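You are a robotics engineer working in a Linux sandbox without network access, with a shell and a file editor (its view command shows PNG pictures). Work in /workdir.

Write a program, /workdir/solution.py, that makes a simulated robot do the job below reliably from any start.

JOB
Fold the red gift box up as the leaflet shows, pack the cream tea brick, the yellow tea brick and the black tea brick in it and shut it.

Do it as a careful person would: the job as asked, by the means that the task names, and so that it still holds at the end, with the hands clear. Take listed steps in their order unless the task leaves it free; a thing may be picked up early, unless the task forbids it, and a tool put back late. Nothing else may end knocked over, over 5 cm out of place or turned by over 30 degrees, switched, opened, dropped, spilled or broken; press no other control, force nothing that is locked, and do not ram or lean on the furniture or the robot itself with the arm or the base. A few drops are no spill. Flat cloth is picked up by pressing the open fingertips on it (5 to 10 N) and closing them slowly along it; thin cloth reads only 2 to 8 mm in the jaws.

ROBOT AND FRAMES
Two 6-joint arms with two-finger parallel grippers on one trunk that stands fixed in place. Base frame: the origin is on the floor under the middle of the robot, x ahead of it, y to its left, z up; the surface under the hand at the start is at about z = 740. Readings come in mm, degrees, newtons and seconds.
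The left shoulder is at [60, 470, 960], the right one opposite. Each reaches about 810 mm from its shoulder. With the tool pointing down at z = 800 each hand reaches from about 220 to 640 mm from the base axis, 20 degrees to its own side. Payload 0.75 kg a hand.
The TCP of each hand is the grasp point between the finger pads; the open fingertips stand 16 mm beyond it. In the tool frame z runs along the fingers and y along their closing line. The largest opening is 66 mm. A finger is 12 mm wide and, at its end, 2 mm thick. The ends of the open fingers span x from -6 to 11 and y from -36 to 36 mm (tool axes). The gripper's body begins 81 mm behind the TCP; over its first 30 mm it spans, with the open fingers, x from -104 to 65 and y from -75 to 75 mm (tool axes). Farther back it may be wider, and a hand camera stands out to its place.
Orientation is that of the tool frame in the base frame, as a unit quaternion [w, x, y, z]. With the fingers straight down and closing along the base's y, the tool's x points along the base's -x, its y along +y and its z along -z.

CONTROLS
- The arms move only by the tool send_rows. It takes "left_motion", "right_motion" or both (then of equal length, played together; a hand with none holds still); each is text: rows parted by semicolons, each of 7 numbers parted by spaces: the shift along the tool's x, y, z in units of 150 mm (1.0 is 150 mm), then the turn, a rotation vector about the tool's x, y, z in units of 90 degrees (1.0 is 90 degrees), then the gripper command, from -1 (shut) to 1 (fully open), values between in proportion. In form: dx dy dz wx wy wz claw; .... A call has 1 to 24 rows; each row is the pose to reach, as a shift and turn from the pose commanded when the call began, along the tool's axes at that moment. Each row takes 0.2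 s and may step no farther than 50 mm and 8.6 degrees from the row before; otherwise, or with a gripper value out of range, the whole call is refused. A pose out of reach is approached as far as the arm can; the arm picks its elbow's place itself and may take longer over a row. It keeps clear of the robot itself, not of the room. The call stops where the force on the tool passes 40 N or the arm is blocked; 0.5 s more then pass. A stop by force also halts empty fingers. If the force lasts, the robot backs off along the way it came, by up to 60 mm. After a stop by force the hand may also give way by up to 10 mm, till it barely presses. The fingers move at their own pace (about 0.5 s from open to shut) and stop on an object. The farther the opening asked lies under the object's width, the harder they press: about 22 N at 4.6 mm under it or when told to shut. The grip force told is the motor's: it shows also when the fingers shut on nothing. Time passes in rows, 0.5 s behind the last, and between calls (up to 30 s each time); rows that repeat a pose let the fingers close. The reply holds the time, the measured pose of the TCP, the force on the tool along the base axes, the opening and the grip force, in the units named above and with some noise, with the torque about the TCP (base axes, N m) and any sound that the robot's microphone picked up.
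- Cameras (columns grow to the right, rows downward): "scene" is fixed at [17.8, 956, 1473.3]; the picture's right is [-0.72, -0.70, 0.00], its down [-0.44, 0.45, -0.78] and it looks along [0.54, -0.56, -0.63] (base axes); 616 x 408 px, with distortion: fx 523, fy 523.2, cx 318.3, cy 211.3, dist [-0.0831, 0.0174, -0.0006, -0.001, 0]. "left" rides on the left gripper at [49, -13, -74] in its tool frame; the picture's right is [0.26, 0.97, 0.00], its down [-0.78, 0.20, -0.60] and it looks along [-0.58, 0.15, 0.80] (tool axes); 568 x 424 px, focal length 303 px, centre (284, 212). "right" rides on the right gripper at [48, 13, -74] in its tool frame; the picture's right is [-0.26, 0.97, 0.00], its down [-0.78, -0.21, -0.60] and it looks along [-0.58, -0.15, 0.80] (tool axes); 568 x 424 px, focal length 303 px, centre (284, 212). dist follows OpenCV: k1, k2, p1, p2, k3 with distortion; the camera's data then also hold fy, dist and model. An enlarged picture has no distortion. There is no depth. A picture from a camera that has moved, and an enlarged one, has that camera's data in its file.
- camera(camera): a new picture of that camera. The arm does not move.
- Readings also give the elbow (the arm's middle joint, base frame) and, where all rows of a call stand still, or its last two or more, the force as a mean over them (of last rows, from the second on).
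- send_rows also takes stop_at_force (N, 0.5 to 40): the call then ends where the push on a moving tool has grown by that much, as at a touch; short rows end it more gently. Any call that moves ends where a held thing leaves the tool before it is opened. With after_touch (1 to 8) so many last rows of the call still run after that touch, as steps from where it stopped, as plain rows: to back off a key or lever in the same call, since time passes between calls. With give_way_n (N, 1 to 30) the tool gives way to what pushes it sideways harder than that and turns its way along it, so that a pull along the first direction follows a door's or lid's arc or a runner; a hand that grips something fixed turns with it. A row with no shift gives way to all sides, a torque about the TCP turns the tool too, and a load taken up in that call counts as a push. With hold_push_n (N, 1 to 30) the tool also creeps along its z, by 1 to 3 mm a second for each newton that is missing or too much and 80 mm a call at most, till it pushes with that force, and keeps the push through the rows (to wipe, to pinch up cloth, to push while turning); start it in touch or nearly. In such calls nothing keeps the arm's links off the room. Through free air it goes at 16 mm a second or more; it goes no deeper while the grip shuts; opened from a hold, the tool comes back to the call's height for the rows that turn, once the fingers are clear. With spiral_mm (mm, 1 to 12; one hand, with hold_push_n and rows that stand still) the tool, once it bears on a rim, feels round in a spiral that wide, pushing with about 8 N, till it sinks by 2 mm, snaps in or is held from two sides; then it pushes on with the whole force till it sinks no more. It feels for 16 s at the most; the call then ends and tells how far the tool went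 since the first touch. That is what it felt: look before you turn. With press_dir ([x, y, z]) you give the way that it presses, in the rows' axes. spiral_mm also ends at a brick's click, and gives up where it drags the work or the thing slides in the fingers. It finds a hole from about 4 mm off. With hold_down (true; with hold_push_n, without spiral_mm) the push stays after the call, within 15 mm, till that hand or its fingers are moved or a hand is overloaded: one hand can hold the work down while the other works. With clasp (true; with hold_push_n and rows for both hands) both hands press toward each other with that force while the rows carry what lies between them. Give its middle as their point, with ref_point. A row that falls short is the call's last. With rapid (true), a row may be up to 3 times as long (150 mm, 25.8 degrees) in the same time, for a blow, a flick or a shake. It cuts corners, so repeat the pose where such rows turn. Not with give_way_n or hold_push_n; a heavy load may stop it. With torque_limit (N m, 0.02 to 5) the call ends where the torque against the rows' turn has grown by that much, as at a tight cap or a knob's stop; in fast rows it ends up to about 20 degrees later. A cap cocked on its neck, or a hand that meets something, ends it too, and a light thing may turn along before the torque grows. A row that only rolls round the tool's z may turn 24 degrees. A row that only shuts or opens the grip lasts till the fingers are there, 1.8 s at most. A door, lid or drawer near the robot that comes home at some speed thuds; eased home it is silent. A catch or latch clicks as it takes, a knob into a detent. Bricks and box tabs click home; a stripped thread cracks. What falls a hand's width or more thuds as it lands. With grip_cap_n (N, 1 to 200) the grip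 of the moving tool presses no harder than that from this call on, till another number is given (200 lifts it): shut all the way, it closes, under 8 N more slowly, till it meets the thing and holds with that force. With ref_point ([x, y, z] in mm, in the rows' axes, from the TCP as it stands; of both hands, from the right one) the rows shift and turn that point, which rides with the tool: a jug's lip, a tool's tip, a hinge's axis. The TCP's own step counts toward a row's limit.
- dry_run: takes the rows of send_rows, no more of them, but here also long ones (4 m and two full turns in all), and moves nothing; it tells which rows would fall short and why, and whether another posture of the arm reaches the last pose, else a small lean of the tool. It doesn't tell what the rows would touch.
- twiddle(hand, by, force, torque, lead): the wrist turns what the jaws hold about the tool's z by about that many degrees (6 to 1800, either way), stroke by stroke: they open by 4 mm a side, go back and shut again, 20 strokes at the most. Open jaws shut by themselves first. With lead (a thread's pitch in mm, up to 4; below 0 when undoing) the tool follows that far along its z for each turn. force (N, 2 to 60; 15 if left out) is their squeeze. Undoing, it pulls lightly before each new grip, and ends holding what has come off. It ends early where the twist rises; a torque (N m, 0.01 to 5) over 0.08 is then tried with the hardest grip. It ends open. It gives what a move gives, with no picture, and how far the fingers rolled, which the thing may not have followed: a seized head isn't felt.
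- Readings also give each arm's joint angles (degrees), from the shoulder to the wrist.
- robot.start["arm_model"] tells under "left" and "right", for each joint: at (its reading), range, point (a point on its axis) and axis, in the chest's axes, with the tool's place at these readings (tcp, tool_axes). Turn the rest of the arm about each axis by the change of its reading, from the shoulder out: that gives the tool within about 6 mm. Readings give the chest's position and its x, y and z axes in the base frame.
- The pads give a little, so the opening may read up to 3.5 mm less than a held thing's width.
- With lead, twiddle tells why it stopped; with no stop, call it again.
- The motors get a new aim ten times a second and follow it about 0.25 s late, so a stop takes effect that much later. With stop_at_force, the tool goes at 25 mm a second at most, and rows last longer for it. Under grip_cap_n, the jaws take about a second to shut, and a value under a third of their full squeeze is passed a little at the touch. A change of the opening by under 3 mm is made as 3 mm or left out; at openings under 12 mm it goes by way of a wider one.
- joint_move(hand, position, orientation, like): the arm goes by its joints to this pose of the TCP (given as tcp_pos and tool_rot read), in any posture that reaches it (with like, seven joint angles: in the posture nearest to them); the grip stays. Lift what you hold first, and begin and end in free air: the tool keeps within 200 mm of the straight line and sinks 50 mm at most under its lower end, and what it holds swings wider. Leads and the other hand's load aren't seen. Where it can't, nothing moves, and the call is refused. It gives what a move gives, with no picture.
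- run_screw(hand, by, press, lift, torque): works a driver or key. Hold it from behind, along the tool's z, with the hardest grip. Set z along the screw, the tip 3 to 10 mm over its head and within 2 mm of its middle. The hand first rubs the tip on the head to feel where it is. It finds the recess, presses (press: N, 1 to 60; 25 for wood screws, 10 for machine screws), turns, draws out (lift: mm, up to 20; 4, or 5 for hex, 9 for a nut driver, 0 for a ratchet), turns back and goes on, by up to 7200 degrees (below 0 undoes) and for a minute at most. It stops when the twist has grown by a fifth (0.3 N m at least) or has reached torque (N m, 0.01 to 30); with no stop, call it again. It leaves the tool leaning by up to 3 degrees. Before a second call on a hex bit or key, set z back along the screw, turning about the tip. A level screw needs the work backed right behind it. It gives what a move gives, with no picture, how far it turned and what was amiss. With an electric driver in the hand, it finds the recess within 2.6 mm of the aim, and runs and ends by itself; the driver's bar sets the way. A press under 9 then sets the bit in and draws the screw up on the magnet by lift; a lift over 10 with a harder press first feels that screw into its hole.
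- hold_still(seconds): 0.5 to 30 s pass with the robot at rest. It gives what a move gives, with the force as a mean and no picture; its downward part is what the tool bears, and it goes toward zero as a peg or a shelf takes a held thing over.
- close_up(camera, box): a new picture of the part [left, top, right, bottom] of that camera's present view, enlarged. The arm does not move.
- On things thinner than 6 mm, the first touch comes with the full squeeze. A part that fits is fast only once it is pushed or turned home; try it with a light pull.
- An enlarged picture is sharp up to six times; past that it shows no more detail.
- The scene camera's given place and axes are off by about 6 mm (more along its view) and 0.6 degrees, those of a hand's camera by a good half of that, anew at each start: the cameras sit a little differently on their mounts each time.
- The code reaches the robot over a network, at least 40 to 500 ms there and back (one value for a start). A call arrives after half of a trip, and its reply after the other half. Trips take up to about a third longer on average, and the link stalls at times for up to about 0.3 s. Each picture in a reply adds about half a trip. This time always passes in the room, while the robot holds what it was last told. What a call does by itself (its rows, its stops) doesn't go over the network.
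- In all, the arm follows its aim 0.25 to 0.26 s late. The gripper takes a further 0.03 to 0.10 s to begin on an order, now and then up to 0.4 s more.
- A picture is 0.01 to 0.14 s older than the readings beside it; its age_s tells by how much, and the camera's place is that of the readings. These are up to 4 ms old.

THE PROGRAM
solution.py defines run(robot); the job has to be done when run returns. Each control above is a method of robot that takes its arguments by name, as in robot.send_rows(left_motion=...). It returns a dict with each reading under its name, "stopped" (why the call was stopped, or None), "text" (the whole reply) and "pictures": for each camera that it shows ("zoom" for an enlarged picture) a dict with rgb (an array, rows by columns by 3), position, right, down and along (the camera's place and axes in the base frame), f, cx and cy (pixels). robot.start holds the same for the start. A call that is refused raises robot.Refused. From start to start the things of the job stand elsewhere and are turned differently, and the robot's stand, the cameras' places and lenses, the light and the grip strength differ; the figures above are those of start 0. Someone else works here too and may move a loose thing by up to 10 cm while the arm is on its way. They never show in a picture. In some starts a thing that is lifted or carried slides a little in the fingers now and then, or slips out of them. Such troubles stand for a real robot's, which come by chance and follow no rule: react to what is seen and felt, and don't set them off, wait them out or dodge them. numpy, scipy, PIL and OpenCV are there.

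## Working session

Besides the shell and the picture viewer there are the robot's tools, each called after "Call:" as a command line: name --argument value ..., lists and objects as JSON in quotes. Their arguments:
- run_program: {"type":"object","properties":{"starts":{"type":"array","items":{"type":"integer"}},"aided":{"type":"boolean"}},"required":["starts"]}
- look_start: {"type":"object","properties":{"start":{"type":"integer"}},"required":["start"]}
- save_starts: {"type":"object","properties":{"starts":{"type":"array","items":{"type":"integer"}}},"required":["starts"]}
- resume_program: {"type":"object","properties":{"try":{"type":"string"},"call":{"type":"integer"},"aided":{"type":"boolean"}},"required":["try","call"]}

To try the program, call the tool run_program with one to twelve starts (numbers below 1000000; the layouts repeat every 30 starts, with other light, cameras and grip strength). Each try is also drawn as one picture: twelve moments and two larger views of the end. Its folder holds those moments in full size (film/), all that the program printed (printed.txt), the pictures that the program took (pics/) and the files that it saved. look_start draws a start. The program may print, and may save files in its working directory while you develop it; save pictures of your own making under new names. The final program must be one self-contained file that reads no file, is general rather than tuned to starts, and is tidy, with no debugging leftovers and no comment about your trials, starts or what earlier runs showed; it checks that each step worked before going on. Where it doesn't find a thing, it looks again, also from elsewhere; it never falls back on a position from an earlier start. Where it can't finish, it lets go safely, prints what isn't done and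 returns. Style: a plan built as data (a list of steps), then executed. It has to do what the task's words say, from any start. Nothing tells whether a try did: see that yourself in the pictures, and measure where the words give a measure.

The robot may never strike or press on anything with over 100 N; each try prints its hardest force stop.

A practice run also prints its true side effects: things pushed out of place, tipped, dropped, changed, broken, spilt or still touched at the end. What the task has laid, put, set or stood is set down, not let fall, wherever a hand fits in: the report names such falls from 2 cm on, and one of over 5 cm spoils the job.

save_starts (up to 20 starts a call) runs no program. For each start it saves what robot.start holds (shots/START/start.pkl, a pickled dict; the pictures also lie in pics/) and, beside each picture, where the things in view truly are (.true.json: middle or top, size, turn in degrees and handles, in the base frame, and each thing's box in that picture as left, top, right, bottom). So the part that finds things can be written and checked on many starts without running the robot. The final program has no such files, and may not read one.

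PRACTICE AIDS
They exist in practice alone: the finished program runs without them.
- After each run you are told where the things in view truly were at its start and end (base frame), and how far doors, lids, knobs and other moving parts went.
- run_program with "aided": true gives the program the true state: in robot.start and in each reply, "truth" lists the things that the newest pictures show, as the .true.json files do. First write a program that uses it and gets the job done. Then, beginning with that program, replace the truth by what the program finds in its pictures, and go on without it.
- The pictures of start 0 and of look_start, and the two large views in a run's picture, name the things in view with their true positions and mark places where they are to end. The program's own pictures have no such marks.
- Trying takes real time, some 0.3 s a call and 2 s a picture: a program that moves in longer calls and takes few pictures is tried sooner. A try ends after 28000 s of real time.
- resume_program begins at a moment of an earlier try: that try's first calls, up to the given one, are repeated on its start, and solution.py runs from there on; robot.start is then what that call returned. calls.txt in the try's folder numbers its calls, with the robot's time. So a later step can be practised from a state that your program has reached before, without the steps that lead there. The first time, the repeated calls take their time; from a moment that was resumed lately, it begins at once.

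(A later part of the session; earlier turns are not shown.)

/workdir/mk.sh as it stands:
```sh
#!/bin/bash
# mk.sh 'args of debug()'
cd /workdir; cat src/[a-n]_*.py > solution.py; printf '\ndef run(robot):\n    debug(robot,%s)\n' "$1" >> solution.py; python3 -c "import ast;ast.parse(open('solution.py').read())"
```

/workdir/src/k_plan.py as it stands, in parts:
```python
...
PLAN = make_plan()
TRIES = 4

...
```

```bash
cd /workdir && grep -h "^!!" runs/0{79,80,81,83}_*/log.txt | sed 's/(opening.*//' | sort | uniq -c | sort -rn | head -20; for f in runs/0{79,80,81,83}_*/trace.txt; do grep -B1 "pinch<pinch_ear" $f | grep -v "^--" | sed -E 's/^([0-9]+) [0-9]+s [a-z_<]+ /\1 /; s/\|.*//' | paste - - | sed "s|^|$(echo $f | cut -c6-16) |"; done | cut -c1-150 | head -90; cat src/e_arm.py | sed -n 1,93p >/dev/null; grep -n "CARD\b.*=" src/b_box.py | head -3
```

```text
      6 !! lay the first brick aside: a hand fell short of its pose
      3 !! pack the yellow brick: the yellow brick is nowhere in sight
      3 !! pack the cream brick: the cream brick is nowhere in sight
      3 !! lock the front wall: the check shows it not done
      3 !! lay the first brick aside: the black brick is nowhere in sight
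      2 !! calibrate the arms at the work place: the left hand does not hold what it should 
      1 !! start the lid: the check shows it not done
      1 !! raise the back wall: the check shows it not done
      1 !! pack the yellow brick: the right hand does not hold what it should 
      1 !! lock the front wall: the inner wall jams on the ears
      1 !! lay the second brick aside: the right hand does not hold what it should 
      1 !! lay the cream brick aside: the right hand does not hold what it should 
      1 !! fold the right wing up: the check shows it not done
079_start0/ 81 l[-122 78 0] lag[2 0 -0] w39.8 F[-8 -9 7 0] 	82 l[-121 78 0] lag[1 0 -0] w38.6 F[6 8 -3 17] 
079_start0/ 127 l[-121 77 2] lag[1 1 -0] w39.8 F[-10 -9 8 0] 	128 l[-120 77 2] lag[1 1 -0] w38.5 F[11 7 -3 16] 
079_start0/ 149 r[121 78 2] lag[-1 0 -0] w40.0 F[9 -8 9 0] 	150 r[120 78 2] lag[-1 0 -0] w38.4 F[-10 9 -3 17] 
079_start1/ 126 l[-123 78 -0] lag[3 0 -0] w39.6 F[-11 3 9 0] 	127 l[-121 78 0] lag[2 0 0] w38.6 F[8 -1 -6 16] 
079_start1/ 174 l[-122 77 2] lag[2 1 -1] w40.1 F[-12 -10 11 0] 	175 l[-121 78 2] lag[1 0 -0] w38.5 F[11 10 -4 16] 
079_start1/ 196 r[121 77 2] lag[-2 1 -1] w40.3 F[12 -9 8 0] 	197 r[121 78 2] lag[-1 0 -0] w38.5 F[-12 10 -3 16] 
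079_start2/ 86 l[120 79 -0] lag[0 -1 -0] w40.1 F[11 -3 -3 0] 	87 l[120 78 -0] lag[0 0 -0] w38.4 F[-11 5 8 18] 
079_start2/ 110 l[120 79 1] lag[0 -1 -1] w39.8 F[14 -13 -3 0] 	111 l[119 78 1] lag[1 0 -0] w38.4 F[-6 6 7 18] 
079_start2/ 134 l[119 79 -0] lag[0 -1 -0] w39.8 F[15 -12 -3 0] 	135 l[118 79 -0] lag[1 -1 -0] w38.4 F[-13 10 6 19] 
079_start2/ 159 l[-121 79 -0] lag[2 -1 0] w39.8 F[-6 10 8 0] 	160 l[-120 78 0] lag[1 0 0] w38.4 F[ 5 -11 -3 18] 
079_start2/ 206 l[-121 78 2] lag[2 0 -0] w39.4 F[-12 -10 10 0] 	207 l[-121 78 2] lag[1 0 -0] w38.4 F[10 9 -4 16] 
079_start2/ 228 r[122 78 2] lag[-2 0 -0] w39.8 F[10 -11 9 0] 	229 r[121 77 2] lag[-1 1 -0] w38.4 F[-11 11 -5 18] 
079_start3/ 104 l[-122 79 1] lag[2 -1 -1] w40.7 F[-7 6 9 0] 	105 l[-120 78 1] lag[0 0 -0] w38.8 F[7 -7 -2 16] 
079_start3/ 153 l[-121 77 2] lag[2 1 -0] w40.7 F[-11 -10 8 0] 	154 l[-120 78 3] lag[1 0 -0] w38.4 F[12 9 -5 16] 
079_start3/ 175 r[122 78 2] lag[-3 0 -0] w40.3 F[13 -9 9 0] 	176 r[121 79 2] lag[-1 -1 -0] w38.4 F[-12 9 -4 16] 
080_start4/ 94 l[120 78 3] lag[0 0 0] w40.0 F[8 -8 -3 0] 	95 l[118 80 2] lag[1 -2 0] w38.5 F[-7 7 6 16] 
080_start4/ 119 l[-122 79 1] lag[2 -1 -1] w39.7 F[-9 14 9 0] 	120 l[-121 79 1] lag[1 -1 -1] w38.6 F[ 6 -13 -3 16] 
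080_start4/ 166 l[-122 77 3] lag[2 1 -0] w40.1 F[-15 -11 10 0] 	167 l[-121 77 3] lag[2 1 -1] w38.5 F[9 8 -2 16] 
080_start4/ 188 r[123 78 2] lag[-3 0 -0] w40.3 F[12 -8 9 0] 	189 r[121 78 2] lag[-1 0 -0] w38.5 F[-9 9 -3 16] 
080_start5/ 103 l[120 77 2] lag[-1 1 0] w40.0 F[0 -2 15 0] 	104 l[120 77 3] lag[0 1 0] w38.6 F[-1 -3 5 17] 
080_start5/ 127 l[-121 78 0] lag[2 0 0] w40.0 F[-1 -1 9 0] 	128 l[-121 78 0] lag[1 0 0] w38.6 F[2 14 -2 16] 
080_start5/ 173 l[-122 78 3] lag[2 0 -1] w40.2 F[-12 -9 9 0] 	174 l[-121 78 3] lag[1 0 -0] w38.6 F[10 9 -2 16] 
080_start5/ 195 r[122 78 2] lag[-2 0 -0] w39.7 F[11 -9 7 0] 	196 r[121 78 2] lag[-1 0 -0] w38.6 F[-11 8 -4 16] 
080_start6/ 138 l[-121 77 -0] lag[2 1 0] w40.0 F[-5 -10 6 0] 	139 l[-121 77 -0] lag[1 1 0] w38.5 F[4 13 -4 18] 
080_start6/ 185 l[-121 79 2] lag[2 -1 -0] w40.3 F[-11 -7 7 0] 	186 l[-121 78 2] lag[1 0 -0] w38.5 F[10 10 -4 15] 
080_start6/ 207 r[121 77 1] lag[-2 1 -0] w39.6 F[12 -11 10 0] 	208 r[120 78 2] lag[0 0 -0] w38.5 F[-11 8 -3 18] 
080_start7/ 100 l[-119 78 1] lag[0 0 -0] w40.1 F[-1 -2 3 0] 	101 l[-119 79 1] lag[-1 -1 0] w38.8 F[0 -3 1 16] 
080_start7/ 149 l[-120 78 2] lag[1 0 -0] w40.5 F[-10 -8 8 0] 	150 l[-121 78 2] lag[1 0 0] w38.4 F[11 9 -4 16] 
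080_start7/ 171 r[121 77 1] lag[-1 1 -0] w39.8 F[11 -8 6 0] 	172 r[121 77 2] lag[-1 1 -0] w38.4 F[-11 9 -4 16] 
081_start12 108 l[119 78 3] lag[0 0 -2] w41.1 F[4 -5 -4 0] 	109 l[119 78 3] lag[1 0 -1] w38.4 F[-7 7 8 15] 
081_start12 136 l[-121 79 0] lag[2 -1 0] w40.8 F[-5 7 7 0] 	137 l[-120 78 0] lag[1 0 0] w38.7 F[ 6 -11 -4 16] 
081_start12 183 l[-121 78 2] lag[1 0 -0] w40.2 F[-9 -8 8 0] 	184 l[-120 78 2] lag[1 0 0] w38.4 F[9 8 -3 16] 
081_start12 208 r[122 78 2] lag[-2 0 -0] w40.8 F[10 -7 8 0] 	209 r[121 77 1] lag[-1 1 0] w38.4 F[-7 7 -5 16] 
081_start19 91 l[-121 79 2] lag[2 -1 -3] w41.1 F[-9 9 20 0] 	92 l[-119 78 1] lag[0 0 -1] w38.7 F[3 -3 -5 16] 
081_start19 139 l[-120 78 2] lag[1 0 0] w40.2 F[-8 -7 8 0] 	140 l[-120 79 2] lag[0 -1 0] w38.4 F[8 6 -4 16] 
081_start19 165 r[121 78 2] lag[-2 0 0] w40.5 F[12 -7 7 0] 	166 r[121 78 2] lag[-2 0 1] w38.4 F[-10 8 -3 16] 
081_start6/ 139 l[-121 77 0] lag[2 1 -1] w40.0 F[-5 -11 8 0] 	140 l[-121 77 0] lag[1 1 -1] w38.5 F[4 11 -2 18] 
081_start6/ 186 l[-121 77 2] lag[2 1 -0] w40.3 F[-11 -8 8 0] 	187 l[-121 77 2] lag[1 1 -0] w38.5 F[10 8 -4 20] 
081_start6/ 209 r[122 77 2] lag[-2 1 1] w40.0 F[10 -8 7 0] 	210 r[121 77 2] lag[-1 1 1] w38.5 F[-12 10 -4 18] 
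081_start7/ 116 l[-119 79 1] lag[0 -1 -1] w40.1 F[0 -1 3 0] 	117 l[-119 79 1] lag[-1 -1 -0] w38.8 F[1 -1 3 16] 
081_start7/ 165 l[-121 78 2] lag[1 0 -0] w40.5 F[-10 -8 8 0] 	166 l[-121 78 2] lag[1 0 -0] w38.4 F[10 8 -5 16] 
081_start7/ 187 r[121 78 2] lag[-1 0 -0] w40.5 F[9 -7 7 0] 	188 r[120 78 2] lag[-1 0 -0] w38.4 F[-9 8 -3 16] 
083_start12 109 l[120 78 2] lag[0 0 -1] w41.1 F[6 -5 -3 0] 	110 l[119 78 2] lag[0 0 -1] w38.4 F[-6 6 4 15] 
083_start12 137 l[-121 79 0] lag[1 -1 0] w40.8 F[-7 11 9 0] 	138 l[-120 79 0] lag[1 -1 1] w38.7 F[ 6 -10 -3 16] 
083_start12 184 l[-121 79 2] lag[2 -1 -0] w40.2 F[-11 -9 8 0] 	185 l[-120 79 2] lag[1 -1 -0] w38.4 F[9 9 -3 16] 
083_start12 210 r[122 77 2] lag[-2 1 -1] w40.5 F[12 -10 10 0] 	211 r[121 78 2] lag[-1 0 -1] w38.4 F[-10 9 -3 16] 
083_start16 119 l[-120 77 2] lag[1 1 -1] w40.9 F[-8 5 -4 0] 	120 l[-120 78 2] lag[1 0 -0] w38.6 F[6 -6 10 16] 
083_start16 147 r[120 79 -0] lag[0 -1 0] w40.9 F[11 11 7 0] 	148 r[119 79 -0] lag[0 -1 0] w38.6 F[-10 -10 0 17] 
083_start16 197 l[-122 78 2] lag[2 0 -0] w40.6 F[-12 -9 9 0] 	198 l[-121 78 2] lag[2 0 -0] w38.6 F[9 9 -4 18] 
083_start16 220 r[121 78 2] lag[-2 0 -0] w40.3 F[12 -7 8 0] 	221 r[121 78 2] lag[-1 0 -0] w38.3 F[-9 9 -2 17] 
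083_start17 101 l[121 78 2] lag[-1 0 -1] w39.9 F[3 10 -5 0] 	102 l[119 78 2] lag[1 0 -1] w38.6 F[0 6 0 14] 
083_start17 126 l[-121 80 3] lag[1 -2 -3] w40.1 F[-4 -17 8 0] 	127 l[-122 78 3] lag[3 0 -3] w3.6 F[0 -2 -3 0] 
083_start17 148 l[-122 81 3] lag[2 -3 -3] w40.3 F[-2 -5 9 1] 	149 l[-121 79 3] lag[1 -1 -3] w13.1 F[4 21 -2 0] 
083_start17 170 l[-121 79 -0] lag[2 -1 -0] w40.5 F[-4 -18 6 0] 	171 l[-121 78 0] lag[1 0 -0] w38.6 F[4 21 -4 16] 
083_start17 216 l[-120 78 2] lag[1 0 0] w40.3 F[-11 -8 7 0] 	217 l[-120 78 2] lag[0 0 1] w38.6 F[11 9 0 16] 
083_start17 238 r[122 78 2] lag[-2 0 -0] w39.5 F[12 -11 10 0] 	239 r[120 78 2] lag[-1 0 0] w38.6 F[-10 10 0 14] 
083_start8/ 122 l[-121 78 0] lag[1 0 -0] w39.8 F[-7 -5 8 0] 	123 l[-121 78 1] lag[1 0 -0] w38.6 F[7 2 -2 16] 
083_start8/ 169 l[-122 78 2] lag[2 0 0] w40.2 F[-11 -9 8 0] 	170 l[-121 78 2] lag[1 0 -0] w38.5 F[9 8 -4 17] 
083_start8/ 191 r[122 78 1] lag[-2 0 0] w39.6 F[12 -9 9 0] 	192 r[121 78 1] lag[-1 0 0] w38.5 F[-11 10 -5 15] 
083_start9/ 89 l[-121 79 0] lag[1 -1 0] w40.1 F[-5 8 6 0] 	90 l[-120 79 0] lag[0 -1 0] w38.6 F[4 -9 0 16] 
083_start9/ 138 l[-122 77 2] lag[2 1 -0] w40.3 F[-11 -8 8 0] 	139 l[-121 77 2] lag[2 1 -0] w38.4 F[9 9 -4 16] 
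083_start9/ 161 r[121 78 2] lag[-1 0 -0] w39.6 F[10 -6 8 0] 	162 r[120 78 2] lag[-1 0 -0] w38.4 F[-8 6 0 16] 
6:CARD = 3.0
```

```bash
cd /workdir && cat src/g_rig.py
```

```text
# ---------------------------------------------------------------- moving

SAG = np.array([0, 0.16, 0.06, 0.6, 0.1, 2.0])              # degrees for each N m of the arm's weight
SOFTNESS = np.array([0.15, 0.2, 0.14, 0.5, 0.2, 2.0])       # degrees for each N m from outside
STICTION = np.array([0.14, 0.45, 0.14, 0.14, 0.22, 0.16])   # degrees by which a joint trails without load
STICTION_LOAD = np.array([0, 0.075, 0.06, 0, 0, 0])
NO_PUSH = np.zeros(3)
NO_CAP = 200

# A true pose of the tool, the opening there (None leaves it) and the force that the fingertips exert.
Way = namedtuple("Way", "pose opening push", defaults=(None, NO_PUSH))


def placed(T, ways):
    return [Way(T @ way.pose, way.opening, T[:3, :3] @ way.push) for way in ways]


def limited(force, most):
    return force * min(1.0, most / (np.linalg.norm(force) + 1e-9))


def pieces(A, B, mm, degrees):
    step = untwist(inv(A) @ B)
    return int(max(np.linalg.norm(step[:3]) / mm, np.linalg.norm(step[3:]) / degrees)) + 1


class Arm:
    """Turns wanted true poses into aims that allow for the arm's errors, sag and friction."""

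    def __init__(self, hand, chain, belief, start):
        self.hand, self.chain, self.belief = hand, chain, belief
        self.note(start)
        self.sent, self.opening = self.q.copy(), FULL_OPENING
        self.aim = None                         # the pose that the robot holds as its command
        self.trend = np.zeros(6)                # which way each joint last moved
        self.pressing = 0.0                     # the force with which it holds the box down

    def note(self, reply):
        hand = self.hand
        self.q = self.chain.inverse(from_reading(reply[hand + "_tcp_pos"], reply[hand + "_tool_rot"]))[0]
        self.joints = list(reply[hand + "_joint angles"])
        self.width = reply[hand + "_gripper_width"]
        self.force = float(np.linalg.norm(reply[hand + "_wrist_force"]))

    @property
    def tool(self):
        return self.belief.tool(self.hand, self.q)

    @property
    def tip(self):
        return apply(self.tool, TIP)

    @property
    def goal(self):
        return self.belief.tool(self.hand, self.sent)

    def hulls(self):
        return self.chain.hulls(self.q + self.belief.joint_error(self.hand, self.q), self.width)

    def room(self, T):
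        """By how many degrees the joints stay inside their ranges at this pose."""
        q, room = self.chain.inverse(T)
        reading = q - self.belief.joint_error(self.hand, q)
        return min(room, self.chain.inverse(self.chain.forward(reading)[0])[1])

    def reading_for(self, T):
        q, room = self.chain.inverse(T)
        if room < -6:
            raise Trouble(f"the {self.hand} hand does not reach {np.round(T[:3, 3])}")
        return q - self.belief.joint_error(self.hand, q)

    def levers(self, q):
        T, points, directions = self.chain.forward(q)
        return np.cross(directions, apply(T, TIP) - points) / 1000

    def stiffness(self):
        """The force (N) that each mm of lag of the fingertips stands for."""
        J = self.levers(self.q)
        return np.linalg.inv(1000 * J.T @ (np.radians(SOFTNESS)[:, None] * J) + 0.1 * np.eye(3))

    def aim_for(self, q, push):
        """The pose to ask for next so that the joints come to this reading and push with this force."""
        load = self.chain.load(q)
        self.trend, self.sent = np.clip(self.trend + (q - self.sent) / 0.06, -1, 1), q
        friction = self.trend * (STICTION + STICTION_LOAD * np.abs(load))
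        return self.chain.forward(q - SAG * load + friction + SOFTNESS * (self.levers(q) @ push))[0]

    def track(self, ways, speed):
        """Rows (reading, opening, push) through these ways, at most `speed` mm apart."""
        start, was, rows = self.goal, self.opening, []
        for way in ways:
            opening = was if way.opening is None else min(way.opening, FULL_OPENING)
            count = pieces(start, way.pose, speed, speed / 3)
            rows += [(self.reading_for(blend(start, way.pose, s)), was + s * (opening - was), way.push)
                     for s in np.arange(1, count + 1) / count]
            start, was = way.pose, opening
        return rows

    def words(self, rows):
        """The text for rows of (aim, opening), which then count as sent."""
        numbers = [np.r_[untwist(inv(self.aim) @ aim) / ([150] * 3 + [90] * 3), min(2 * opening / FULL_OPENING - 1, 1)]
                   for aim, opening in rows]
        self.aim, self.opening = rows[-1]
        return "; ".join(" ".join(f"{value:.6f}" for value in row) for row in numbers)


class Rig:
    """The robot and what is known about it, the box and the bricks."""

    def __init__(self, robot):
        self.robot = robot
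        chains = {hand: Chain(hand, robot.start) for hand in HANDS}
        self.belief = Belief(chains)
        self.arms = {hand: Arm(hand, chains[hand], self.belief, robot.start) for hand in HANDS}
        self.adrift = set(HANDS)                # hands whose command is only known roughly
        self.bricks = {}                        # the pose of each colour's brick as last seen
        self.clicks = 0
        for arm in self.arms.values():
            arm.aim = arm.chain.forward(arm.q)[0]

    def note(self, reply):
        for arm in self.arms.values():
            arm.note(reply)
        self.listen(reply)

    def listen(self, reply):
        self.clicks += sum(line.count("click") for line in reply["text"].splitlines() if line.startswith("heard"))

    def anchor(self, hand):
        """Rows count from the robot's command, which a stop changes; a move by the joints sets it anew."""
        arm = self.arms[hand]
        arm.sent, arm.trend = arm.q.copy(), np.zeros(6)
        aim = arm.aim_for(arm.sent, NO_PUSH)
        x, y, z, w = Rotation.from_matrix(aim[:3, :3]).as_quat().tolist()
        try:
            reply = self.robot.joint_move(hand=hand, position=aim[:3, 3].tolist(), orientation=[w, x, y, z], like=arm.joints)
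            self.note(reply)
            done = not reply["stopped"]
        except self.robot.Refused:
            done = False
        arm.aim = aim if done else arm.chain.forward(arm.q)[0]
        self.adrift = self.adrift - {hand} if done else self.adrift | {hand}

    def play(self, tracks, cap=None):
        """Plays the rows of one or both hands together. A stop for something leaving the fingers does not end them."""
        count = max(len(track) for track in tracks.values())
        tracks = {hand: track + track[-1:] * (count - len(track)) for hand, track in tracks.items()}
        rows, last = [], {hand: self.arms[hand].aim for hand in tracks}
        for k in range(count):
            now = {hand: self.arms[hand].aim_for(track[k][0], track[k][2]) for hand, track in tracks.items()}
            parts = max(pieces(last[hand], now[hand], 48, 8) for hand in tracks)
            rows += [(k, {hand: blend(last[hand], now[hand], (j + 1) / parts) for hand in tracks}) for j in range(parts)]
            last = now
        for first in range(0, len(rows), 20):
            batch = rows[first:first + 20]
            motions = {hand + "_motion": self.arms[hand].words([(aims[hand], track[k][1]) for k, aims in batch])
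                       for hand, track in tracks.items()}
            reply = self.robot.send_rows(**motions, **({} if cap is None else {"grip_cap_n": cap}))
            self.note(reply)
            if reply["stopped"] or "out of reach" in reply["text"]:
                for hand in HANDS:
                    self.anchor(hand)
                slip = re.search(r"stopped in row (\d+).*left the tool", reply["text"])
                if not slip:
                    raise Trouble(reply["stopped"] or "a hand fell short of its pose")
                k = batch[min(int(slip[1]), len(batch) - 1)][0]
                return self.play({hand: track[k:] for hand, track in tracks.items()})

    def go(self, hand, ways, speed=12.0, cap=None):
        """Moves a hand through ways of the base frame; a hand that holds the box down leans against its push."""
        tracks, holder = {hand: self.arms[hand].track(ways, speed)}, self.arms[OTHER[hand]]
        if holder.pressing and cap is None:
            tracks[holder.hand] = [(holder.sent, holder.opening, limited(-0.6 * push * [1, 1, 0], 0.35 * holder.pressing)
                                    - holder.pressing * UP) for _, _, push in tracks[hand]]
        self.play(tracks, cap)

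    def work(self, hand, ways, **how):
        """The same for ways of the box frame."""
        self.go(hand, placed(self.belief.box, ways), **how)

    def swing(self, hand, goal, opening=None):
        """Goes by the joints to a pose, never lower than the lower end of the way."""
        if hand in self.adrift:
            self.anchor(hand)
        arm = self.arms[hand]
        start, end, rows = arm.sent, arm.reading_for(goal), []
        level = min(apply(arm.goal, TIP)[2], apply(goal, TIP)[2])
        count = int(np.max(np.abs(end - start) / [4.5, 4.5, 4.5, 7, 7, 7.5])) + 2
        for s in np.arange(1, count + 1) / count:
            q = start + (end - start) * (2 * s + 1 - np.cos(np.pi * s)) / 4
            T = self.belief.tool(hand, q)
            raised = shift(max(level - apply(T, TIP)[2], 0) * UP) @ T
            if raised[2, 3] > T[2, 3] + 1 and arm.room(raised) > 0:
                q = arm.reading_for(raised)
            rows.append((q, arm.opening if opening is None else opening, NO_PUSH))
        self.play({hand: rows})
```

```bash
cd /workdir && sed -i 's/^TRIES = 4/TRIES = 6/' src/k_plan.py && ./mk.sh 'tries=4' && mkdir -p snap/084 && cp src/* snap/084/
```

```text
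(no output)
```

Call:
run_program --starts '[10,11,13,14,15,18]' --aided true

```text
start 10: the program ran to its end; ended at 1753 s after 843 calls; force stops 0; side effects: none; picture: runs/084_start10/film.png
truly, at the start (base frame, mm): red gift box middle [475.0, 286.0, 741.0], turned -21.0 degrees; tea brick middle [319.0, -174.0, 749.0], turned 16.0 degrees; red gift box inside top [475.0, 287.0, 743.0], turned -21.0 degrees; tea brick middle [393.0, -5.0, 749.0], turned -107.0 degrees; tea brick middle [562.0, 37.0, 749.0], turned 72.0 degrees; red gift box back wall middle [504.0, 365.0, 741.0], turned to -0.0 degrees (shut 90.0, open 0.0); red gift box left back ear middle [388.0, 408.0, 741.0], turned to 0.0 degrees (shut 90.0, open 0.0); red gift box left side middle [358.0, 330.0, 741.0], turned to 0.0 degrees (shut 90.0, open 0.0); red gift box left lid wing middle [427.0, 481.0, 741.0], turned to 0.0 degrees (shut 90.0, open 0.0); red gift box lid middle [532.0, 438.0, 741.0], turned to -0.0 degrees (shut 90.0, open 0.0); red gift box front wall middle [445.0, 207.0, 741.0], turned to -0.0 degrees (shut 90.0, open 0.0); red gift box left front ear middle [328.0, 249.0, 741.0], turned to -0.0 degrees (shut 90.0, open 0.0); red gift box wall top middle [436.0, 183.0, 741.0], turned to -0.0 degrees (shut 90.0, open 0.0); red gift box inner wall middle [427.0, 159.0, 741.0], turned to -0.0 degrees (shut 90.0, open 0.0); red gift box right back ear middle [620.0, 320.0, 741.0], turned to 0.0 degrees (shut 90.0, open 0.0); red gift box right side middle [591.0, 242.0, 741.0], turned to 0.0 degrees (shut 90.0, open 0.0)
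truly, at the end (base frame, mm): red gift box middle [402.0, -75.0, 741.0], turned 0.0 degrees; red gift box wall top middle [403.0, -133.0, 787.0], turned to 86.5 degrees (shut 90.0, open 0.0); red gift box left lid wing middle [306.0, -71.0, 770.0], turned to 93.0 degrees (shut 90.0, open 0.0); red gift box left side middle [300.0, -75.0, 764.0], turned to 89.3 degrees (shut 90.0, open 0.0); red gift box lid flap middle [402.0, -125.0, 768.0], turned to 86.6 degrees (shut 90.0, open 0.0); red gift box front wall middle [403.0, -136.0, 764.0], turned to 89.3 degrees (shut 90.0, open 0.0); red gift box inner wall middle [403.0, -129.0, 765.0], turned to 92.6 degrees (shut 90.0, open 0.0); red gift box lid middle [402.0, -67.0, 786.0], turned to 92.9 degrees (shut 90.0, open 0.0); red gift box back wall middle [402.0, -12.0, 764.0], turned to 87.2 degrees (shut 90.0, open 0.0); red gift box right side middle [504.0, -74.0, 764.0], turned to 90.1 degrees (shut 90.0, open 0.0); lid core middle [355.0, -530.0, 758.0], turned -84.0 degrees
truly, parts that move: red gift box back wall turns from 90 (shut) to 0 (open) degrees: -0 at the start, -1.6 to 90.7 on the way, 87.2 at the end; red gift box left back ear turns from 90 (shut) to 0 (open) degrees: 0 at the start, -48.8 to 172 on the way, 89.3 at the end; red gift box left side turns from 90 (shut) to 0 (open) degrees: 0 at the start, -1.5 to 152.5 on the way, 89.3 at the end; red gift box left lid wing turns from 90 (shut) to 0 (open) degrees: 0 at the start, 0 to 172 on the way, 93 at the end; red gift box lid turns from 90 (shut) to 0 (open) degrees: -0 at the start, -0 to 92.9 on the way, 92.9 at the end; red gift box front wall turns from 90 (shut) to 0 (open) degrees: -0 at the start, -0 to 91.2 on the way, 89.3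 at the end; red gift box left front ear turns from 90 (shut) to 0 (open) degrees: -0 at the start, -48.9 to 136.4 on the way, 89.6 at the end; red gift box wall top turns from 90 (shut) to 0 (open) degrees: -0 at the start, -0 to 98.4 on the way, 86.5 at the end

start 11: the program ran to its end; ended at 1588 s after 877 calls; force stops 0; side effects: none; picture: runs/084_start11/film.png
truly, at the start (base frame, mm): red gift box middle [417.0, 331.0, 741.0], turned 42.0 degrees; tea brick middle [552.0, -136.0, 749.0], turned -27.0 degrees; red gift box inside top [416.0, 333.0, 743.0], turned 42.0 degrees; tea brick middle [336.0, -166.0, 749.0], turned -5.0 degrees; tea brick middle [421.0, 11.0, 749.0], turned -129.0 degrees; red gift box front wall middle [474.0, 269.0, 741.0], turned to -0.0 degrees (shut 90.0, open 0.0); red gift box wall top middle [491.0, 250.0, 741.0], turned to -0.0 degrees (shut 90.0, open 0.0); red gift box inner wall middle [508.0, 231.0, 741.0], turned to -0.0 degrees (shut 90.0, open 0.0); red gift box back wall middle [361.0, 394.0, 741.0], turned to -0.0 degrees (shut 90.0, open 0.0); red gift box left side middle [325.0, 248.0, 741.0], turned to 0.0 degrees (shut 90.0, open 0.0); red gift box left front ear middle [384.0, 184.0, 741.0], turned to -0.0 degrees (shut 90.0, open 0.0); red gift box right side middle [509.0, 415.0, 741.0], turned to 0.0 degrees (shut 90.0, open 0.0); red gift box right front ear middle [568.0, 350.0, 741.0], turned to -0.0 degrees (shut 90.0, open 0.0); red gift box left back ear middle [269.0, 310.0, 741.0], turned to 0.0 degrees (shut 90.0, open 0.0); red gift box right back ear middle [453.0, 476.0, 741.0], turned to 0.0 degrees (shut 90.0, open 0.0); red gift box lid middle [308.0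, 452.0, 741.0], turned to -0.0 degrees (shut 90.0, open 0.0)
truly, at the end (base frame, mm): red gift box middle [406.0, -72.0, 741.0], turned 3.0 degrees; red gift box wall top middle [409.0, -130.0, 787.0], turned to 86.3 degrees (shut 90.0, open 0.0); red gift box left lid wing middle [309.0, -73.0, 770.0], turned to 91.2 degrees (shut 90.0, open 0.0); red gift box left side middle [304.0, -78.0, 764.0], turned to 89.3 degrees (shut 90.0, open 0.0); red gift box lid flap middle [409.0, -122.0, 768.0], turned to 86.6 degrees (shut 90.0, open 0.0); red gift box front wall middle [409.0, -134.0, 764.0], turned to 89.3 degrees (shut 90.0, open 0.0); red gift box inner wall middle [409.0, -126.0, 765.0], turned to 92.8 degrees (shut 90.0, open 0.0); red gift box lid middle [406.0, -65.0, 786.0], turned to 92.9 degrees (shut 90.0, open 0.0); red gift box back wall middle [402.0, -9.0, 764.0], turned to 87.2 degrees (shut 90.0, open 0.0); red gift box right side middle [507.0, -66.0, 764.0], turned to 90.0 degrees (shut 90.0, open 0.0)
truly, parts that move: red gift box front wall turns from 90 (shut) to 0 (open) degrees: -0 at the start, -0 to 90.6 on the way, 89.3 at the end; red gift box wall top turns from 90 (shut) to 0 (open) degrees: -0 at the start, -0 to 98.1 on the way, 86.3 at the end; red gift box inner wall turns from 90 (shut) to 0 (open) degrees: -0 at the start, -0 to 109.5 on the way, 92.8 at the end; red gift box back wall turns from 90 (shut) to 0 (open) degrees: -0 at the start, -1.3 to 90.6 on the way, 87.2 at the end; red gift box left side turns from 90 (shut) to 0 (open) degrees: 0 at the start, -1.6 to 152.6 on the way, 89.3 at the end; red gift box left front ear turns from 90 (shut) to 0 (open) degrees: -0 at the start, -48.9 to 136.7 on the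 way, 89.6 at the end; red gift box right side turns from 90 (shut) to 0 (open) degrees: 0 at the start, -1.5 to 149.1 on the way, 90 at the end; red gift box right front ear turns from 90 (shut) to 0 (open) degrees: -0 at the start, -35.1 to 109.2 on the way, 89.6 at the end

start 13: the program ran to its end; ended at 1975 s after 913 calls; force stops 0; side effects: none; picture: runs/084_start13/film.png
truly, at the start (base frame, mm): red gift box middle [295.0, 214.0, 741.0], turned 11.0 degrees; tea brick middle [382.0, -250.0, 749.0], turned -97.0 degrees; red gift box inside top [295.0, 216.0, 743.0], turned 11.0 degrees; tea brick middle [337.0, -158.0, 749.0], turned -96.0 degrees; tea brick middle [402.0, 14.0, 749.0], turned 14.0 degrees; red gift box right side middle [417.0, 238.0, 741.0], turned to 0.0 degrees (shut 90.0, open 0.0); red gift box back wall middle [280.0, 297.0, 741.0], turned to -0.0 degrees (shut 90.0, open 0.0); red gift box right back ear middle [401.0, 320.0, 741.0], turned to 0.0 degrees (shut 90.0, open 0.0); red gift box front wall middle [311.0, 132.0, 741.0], turned to -0.0 degrees (shut 90.0, open 0.0); red gift box right front ear middle [433.0, 152.0, 741.0], turned to -0.0 degrees (shut 90.0, open 0.0); red gift box wall top middle [316.0, 106.0, 741.0], turned to -0.0 degrees (shut 90.0, open 0.0); red gift box lid middle [265.0, 375.0, 741.0], turned to -0.0 degrees (shut 90.0, open 0.0); red gift box right lid wing middle [376.0, 399.0, 741.0], turned to 0.0 degrees (shut 90.0, open 0.0); red gift box inner wall middle [321.0, 81.0, 741.0], turned to -0.0 degrees (shut 90.0, open 0.0); red gift box left side middle [173.0, 191.0, 741.0], turned to 0.0 degrees (shut 90.0, open 0.0); red gift box left front ear middle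 [190.0, 106.0, 741.0], turned to -0.0 degrees (shut 90.0, open 0.0)
truly, at the end (base frame, mm): red gift box middle [403.0, -76.0, 741.0], turned 2.0 degrees; red gift box wall top middle [405.0, -134.0, 787.0], turned to 88.6 degrees (shut 90.0, open 0.0); red gift box left lid wing middle [306.0, -75.0, 770.0], turned to 90.9 degrees (shut 90.0, open 0.0); red gift box left side middle [302.0, -80.0, 764.0], turned to 90.9 degrees (shut 90.0, open 0.0); red gift box lid flap middle [405.0, -126.0, 768.0], turned to 86.6 degrees (shut 90.0, open 0.0); red gift box front wall middle [406.0, -138.0, 764.0], turned to 89.3 degrees (shut 90.0, open 0.0); red gift box inner wall middle [405.0, -131.0, 765.0], turned to 90.5 degrees (shut 90.0, open 0.0); red gift box lid middle [403.0, -69.0, 786.0], turned to 92.9 degrees (shut 90.0, open 0.0); red gift box back wall middle [401.0, -13.0, 764.0], turned to 87.2 degrees (shut 90.0, open 0.0); red gift box right side middle [504.0, -72.0, 764.0], turned to 91.6 degrees (shut 90.0, open 0.0); leaflet middle [675.0, 517.0, 873.0], turned -84.0 degrees
truly, parts that move: red gift box right side turns from 90 (shut) to 0 (open) degrees: 0 at the start, -1.6 to 152.7 on the way, 91.6 at the end; red gift box back wall turns from 90 (shut) to 0 (open) degrees: -0 at the start, -2.1 to 90.7 on the way, 87.2 at the end; red gift box right back ear turns from 90 (shut) to 0 (open) degrees: 0 at the start, -49.5 to 172 on the way, 89.5 at the end; red gift box front wall turns from 90 (shut) to 0 (open) degrees: -0 at the start, -0 to 90.6 on the way, 89.3 at the end; red gift box right front ear turns from 90 (shut) to 0 (open) degrees: -0 at the start, -49.5 to 136.3 on the way, 89.6 at the end; red gift box wall top turns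 from 90 (shut) to 0 (open) degrees: -0 at the start, -0 to 98.2 on the way, 88.6 at the end; red gift box lid turns from 90 (shut) to 0 (open) degrees: -0 at the start, -0 to 92.9 on the way, 92.9 at the end; red gift box right lid wing turns from 90 (shut) to 0 (open) degrees: 0 at the start, 0 to 172 on the way, 94 at the end
start the left side: the left hand does not hold what it should (opening 12 mm)
start the left side: the left hand does not hold what it should (opening 17 mm)

start 14: the program ran to its end; ended at 1568 s after 840 calls; force stops 0; side effects: none; picture: runs/084_start14/film.png
truly, at the start (base frame, mm): red gift box middle [372.0, 212.0, 741.0], turned -50.0 degrees; tea brick middle [383.0, -64.0, 749.0], turned 30.0 degrees; red gift box inside top [373.0, 213.0, 743.0], turned -50.0 degrees; tea brick middle [396.0, -184.0, 749.0], turned -58.0 degrees; tea brick middle [596.0, -49.0, 749.0], turned 42.0 degrees; red gift box front wall middle [307.0, 158.0, 741.0], turned to -0.0 degrees (shut 90.0, open 0.0); red gift box wall top middle [287.0, 142.0, 741.0], turned to -0.0 degrees (shut 90.0, open 0.0); red gift box inner wall middle [268.0, 126.0, 741.0], turned to -0.0 degrees (shut 90.0, open 0.0); red gift box right front ear middle [384.0, 61.0, 741.0], turned to -0.0 degrees (shut 90.0, open 0.0); red gift box right side middle [451.0, 116.0, 741.0], turned to 0.0 degrees (shut 90.0, open 0.0); red gift box left front ear middle [226.0, 252.0, 741.0], turned to -0.0 degrees (shut 90.0, open 0.0); red gift box back wall middle [437.0, 266.0, 741.0], turned to -0.0 degrees (shut 90.0, open 0.0); red gift box left side middle [293.0, 308.0, 741.0], turned to 0.0 degrees (shut 90.0, open 0.0); red gift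 box right back ear middle [515.0, 170.0, 741.0], turned to 0.0 degrees (shut 90.0, open 0.0); red gift box left back ear middle [357.0, 361.0, 741.0], turned to 0.0 degrees (shut 90.0, open 0.0); red gift box lid middle [498.0, 316.0, 741.0], turned to -0.0 degrees (shut 90.0, open 0.0)
truly, at the end (base frame, mm): red gift box middle [397.0, -76.0, 741.0], turned 2.0 degrees; red gift box wall top middle [399.0, -134.0, 787.0], turned to 90.5 degrees (shut 90.0, open 0.0); red gift box left lid wing middle [300.0, -74.0, 770.0], turned to 89.2 degrees (shut 90.0, open 0.0); red gift box left side middle [296.0, -79.0, 764.0], turned to 90.2 degrees (shut 90.0, open 0.0); red gift box lid flap middle [399.0, -126.0, 768.0], turned to 86.4 degrees (shut 90.0, open 0.0); red gift box front wall middle [399.0, -138.0, 764.0], turned to 89.3 degrees (shut 90.0, open 0.0); red gift box inner wall middle [399.0, -130.0, 764.0], turned to 88.8 degrees (shut 90.0, open 0.0); red gift box lid middle [397.0, -69.0, 786.0], turned to 92.9 degrees (shut 90.0, open 0.0); red gift box back wall middle [395.0, -13.0, 764.0], turned to 87.2 degrees (shut 90.0, open 0.0); red gift box right side middle [499.0, -73.0, 764.0], turned to 90.4 degrees (shut 90.0, open 0.0)
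truly, parts that move: red gift box front wall turns from 90 (shut) to 0 (open) degrees: -0 at the start, -0 to 93.4 on the way, 89.3 at the end; red gift box wall top turns from 90 (shut) to 0 (open) degrees: -0 at the start, -0 to 98.3 on the way, 90.5 at the end; red gift box inner wall turns from 90 (shut) to 0 (open) degrees: -0 at the start, -0 to 110.3 on the way, 88.8 at the end; red gift box right front ear turns from 90 (shut) to 0 (open) degrees: -0 at the start, -61.6 to 135.4 on the way, 89.6 at the end; red gift box right side turns from 90 (shut) to 0 (open) degrees: 0 at the start, -0.2 to 156.1 on the way, 90.4 at the end; red gift box left front ear turns from 90 (shut) to 0 (open) degrees: -0 at the start, -66.2 to 135.7 on the way, 89.6 at the end; red gift box back wall turns from 90 (shut) to 0 (open) degrees: -0 at the start, -5 to 90.8 on the way, 87.2 at the end; red gift box left side turns from 90 (shut) to 0 (open) degrees: 0 at the start, -1.9 to 157.5 on the way, 90.2 at the end

start 15: the program ran to its end; ended at 2026 s after 912 calls; force stops 1, the hardest at 40 N; side effects: none; picture: runs/084_start15/film.png
truly, at the start (base frame, mm): red gift box middle [490.0, 231.0, 741.0], turned 3.0 degrees; tea brick middle [452.0, -171.0, 749.0], turned 63.0 degrees; red gift box inside top [490.0, 233.0, 743.0], turned 3.0 degrees; tea brick middle [274.0, 18.0, 749.0], turned -127.0 degrees; tea brick middle [379.0, -55.0, 749.0], turned 67.0 degrees; red gift box left side middle [366.0, 226.0, 741.0], turned to 0.0 degrees (shut 90.0, open 0.0); red gift box left front ear middle [370.0, 139.0, 741.0], turned to -0.0 degrees (shut 90.0, open 0.0); red gift box left back ear middle [362.0, 309.0, 741.0], turned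 to 0.0 degrees (shut 90.0, open 0.0); red gift box inner wall middle [496.0, 96.0, 741.0], turned to -0.0 degrees (shut 90.0, open 0.0); red gift box wall top middle [495.0, 121.0, 741.0], turned to -0.0 degrees (shut 90.0, open 0.0); red gift box back wall middle [486.0, 316.0, 741.0], turned to -0.0 degrees (shut 90.0, open 0.0); red gift box left lid wing middle [369.0, 392.0, 741.0], turned to 0.0 degrees (shut 90.0, open 0.0); red gift box front wall middle [494.0, 147.0, 741.0], turned to -0.0 degrees (shut 90.0, open 0.0); red gift box lid middle [482.0, 395.0, 741.0], turned to -0.0 degrees (shut 90.0, open 0.0); red gift box right side middle [614.0, 237.0, 741.0], turned to 0.0 degrees (shut 90.0, open 0.0); red gift box lid flap middle [479.0, 469.0, 741.0], turned to 0.0 degrees (shut 90.0, open 0.0)
truly, at the end (base frame, mm): red gift box middle [401.0, -77.0, 741.0], turned 2.0 degrees; red gift box wall top middle [403.0, -136.0, 787.0], turned to 88.8 degrees (shut 90.0, open 0.0); red gift box left lid wing middle [304.0, -77.0, 770.0], turned to 89.7 degrees (shut 90.0, open 0.0); red gift box left side middle [299.0, -82.0, 764.0], turned to 90.3 degrees (shut 90.0, open 0.0); red gift box lid flap middle [403.0, -127.0, 768.0], turned to 86.6 degrees (shut 90.0, open 0.0); red gift box front wall middle [403.0, -139.0, 764.0], turned to 89.3 degrees (shut 90.0, open 0.0); red gift box inner wall middle [403.0, -132.0, 765.0], turned to 90.3 degrees (shut 90.0, open 0.0); red gift box lid middle [400.0, -70.0, 786.0], turned to 92.9 degrees (shut 90.0, open 0.0); red gift box back wall middle [398.0, -15.0, 764.0], turned to 87.2 degrees (shut 90.0, open 0.0); red gift box right side middle [502.0, -73.0, 764.0], turned to 90.8 degrees (shut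 90.0, open 0.0); lid core middle [305.0, -530.0, 758.0], turned -84.0 degrees
truly, parts that move: red gift box left side turns from 90 (shut) to 0 (open) degrees: 0 at the start, -1.6 to 156.4 on the way, 90.3 at the end; red gift box left front ear turns from 90 (shut) to 0 (open) degrees: -0 at the start, -62.4 to 136.9 on the way, 89.6 at the end; red gift box left back ear turns from 90 (shut) to 0 (open) degrees: 0 at the start, -62.3 to 172 on the way, 89.4 at the end; red gift box inner wall turns from 90 (shut) to 0 (open) degrees: -0 at the start, -0 to 109.8 on the way, 90.3 at the end; red gift box wall top turns from 90 (shut) to 0 (open) degrees: -0 at the start, -0 to 98.8 on the way, 88.8 at the end; red gift box back wall turns from 90 (shut) to 0 (open) degrees: -0 at the start, -1.5 to 90.7 on the way, 87.2 at the end; red gift box left lid wing turns from 90 (shut) to 0 (open) degrees: 0 at the start, 0 to 172 on the way, 89.7 at the end; red gift box front wall turns from 90 (shut) to 0 (open) degrees: -0 at the start, -0 to 90.6 on the way, 89.3 at the end
fold the right wing up: stopped in row 5 (left hand): the force on the tool passed its limit at 40 N (the readings are from after the stop); the commanded pose is now the measured one
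pack the cream brick: the right hand does not hold what it should (opening 0 mm)

start 18: the program ran to its end; ended at 1592 s after 871 calls; force stops 0; side effects: none; picture: runs/084_start18/film.png
truly, at the start (base frame, mm): red gift box middle [377.0, 296.0, 741.0], turned 20.0 degrees; tea brick middle [469.0, -107.0, 749.0], turned 18.0 degrees; red gift box inside top [377.0, 298.0, 743.0], turned 20.0 degrees; tea brick middle [377.0, -173.0, 749.0], turned -177.0 degrees; tea brick middle [291.0, -1.0, 749.0], turned -151.0 degrees; red gift box left front ear middle [291.0, 172.0, 741.0], turned to -0.0 degrees (shut 90.0, open 0.0); red gift box inner wall middle [424.0, 169.0, 741.0], turned to -0.0 degrees (shut 90.0, open 0.0); red gift box wall top middle [415.0, 193.0, 741.0], turned to -0.0 degrees (shut 90.0, open 0.0); red gift box front wall middle [406.0, 217.0, 741.0], turned to -0.0 degrees (shut 90.0, open 0.0); red gift box back wall middle [348.0, 375.0, 741.0], turned to -0.0 degrees (shut 90.0, open 0.0); red gift box right side middle [494.0, 339.0, 741.0], turned to 0.0 degrees (shut 90.0, open 0.0); red gift box right back ear middle [465.0, 417.0, 741.0], turned to 0.0 degrees (shut 90.0, open 0.0); red gift box right front ear middle [524.0, 258.0, 741.0], turned to -0.0 degrees (shut 90.0, open 0.0); red gift box left side middle [261.0, 253.0, 741.0], turned to 0.0 degrees (shut 90.0, open 0.0); red gift box lid middle [321.0, 449.0, 741.0], turned to -0.0 degrees (shut 90.0, open 0.0); red gift box left back ear middle [232.0, 332.0, 741.0], turned to 0.0 degrees (shut 90.0, open 0.0)
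truly, at the end (base frame, mm): red gift box middle [400.0, -68.0, 741.0], turned 1.0 degrees; red gift box wall top middle [401.0, -126.0, 787.0], turned to 85.3 degrees (shut 90.0, open 0.0); red gift box left lid wing middle [303.0, -64.0, 770.0], turned to 91.2 degrees (shut 90.0, open 0.0); red gift box left side middle [298.0, -69.0, 764.0], turned to 89.2 degrees (shut 90.0, open 0.0); red gift box lid flap middle [401.0, -118.0, 768.0], turned to 86.5 degrees (shut 90.0, open 0.0); red gift box front wall middle [401.0, -129.0, 764.0], turned to 89.3 degrees (shut 90.0, open 0.0); red gift box inner wall middle [401.0, -122.0, 765.0], turned to 93.8 degrees (shut 90.0, open 0.0); red gift box lid middle [400.0, -60.0, 786.0], turned to 93.0 degrees (shut 90.0, open 0.0); red gift box back wall middle [399.0, -5.0, 764.0], turned to 87.2 degrees (shut 90.0, open 0.0); red gift box right side middle [501.0, -66.0, 764.0], turned to 90.1 degrees (shut 90.0, open 0.0)
truly, parts that move: red gift box left front ear turns from 90 (shut) to 0 (open) degrees: -0 at the start, -42.8 to 136.1 on the way, 89.6 at the end; red gift box inner wall turns from 90 (shut) to 0 (open) degrees: -0 at the start, -0 to 110.2 on the way, 93.8 at the end; red gift box wall top turns from 90 (shut) to 0 (open) degrees: -0 at the start, -0 to 97.5 on the way, 85.3 at the end; red gift box front wall turns from 90 (shut) to 0 (open) degrees: -0 at the start, -0 to 90.6 on the way, 89.3 at the end; red gift box back wall turns from 90 (shut) to 0 (open) degrees: -0 at the start, -2.7 to 90.8 on the way, 87.2 at the end; red gift box right side turns from 90 (shut) to 0 (open) degrees: 0 at the start, -2.1 to 152.5 on the way, 90.1 at the end; red gift box right back ear turns from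 90 (shut) to 0 (open) degrees: 0 at the start, -48.4 to 172 on the way, 89.4 at the end; red gift box right front ear turns from 90 (shut) to 0 (open) degrees: -0 at the start, -48.4 to 136.9 on the way, 89.6 at the end
start the left side: the left hand does not hold what it should (opening 21 mm)
```

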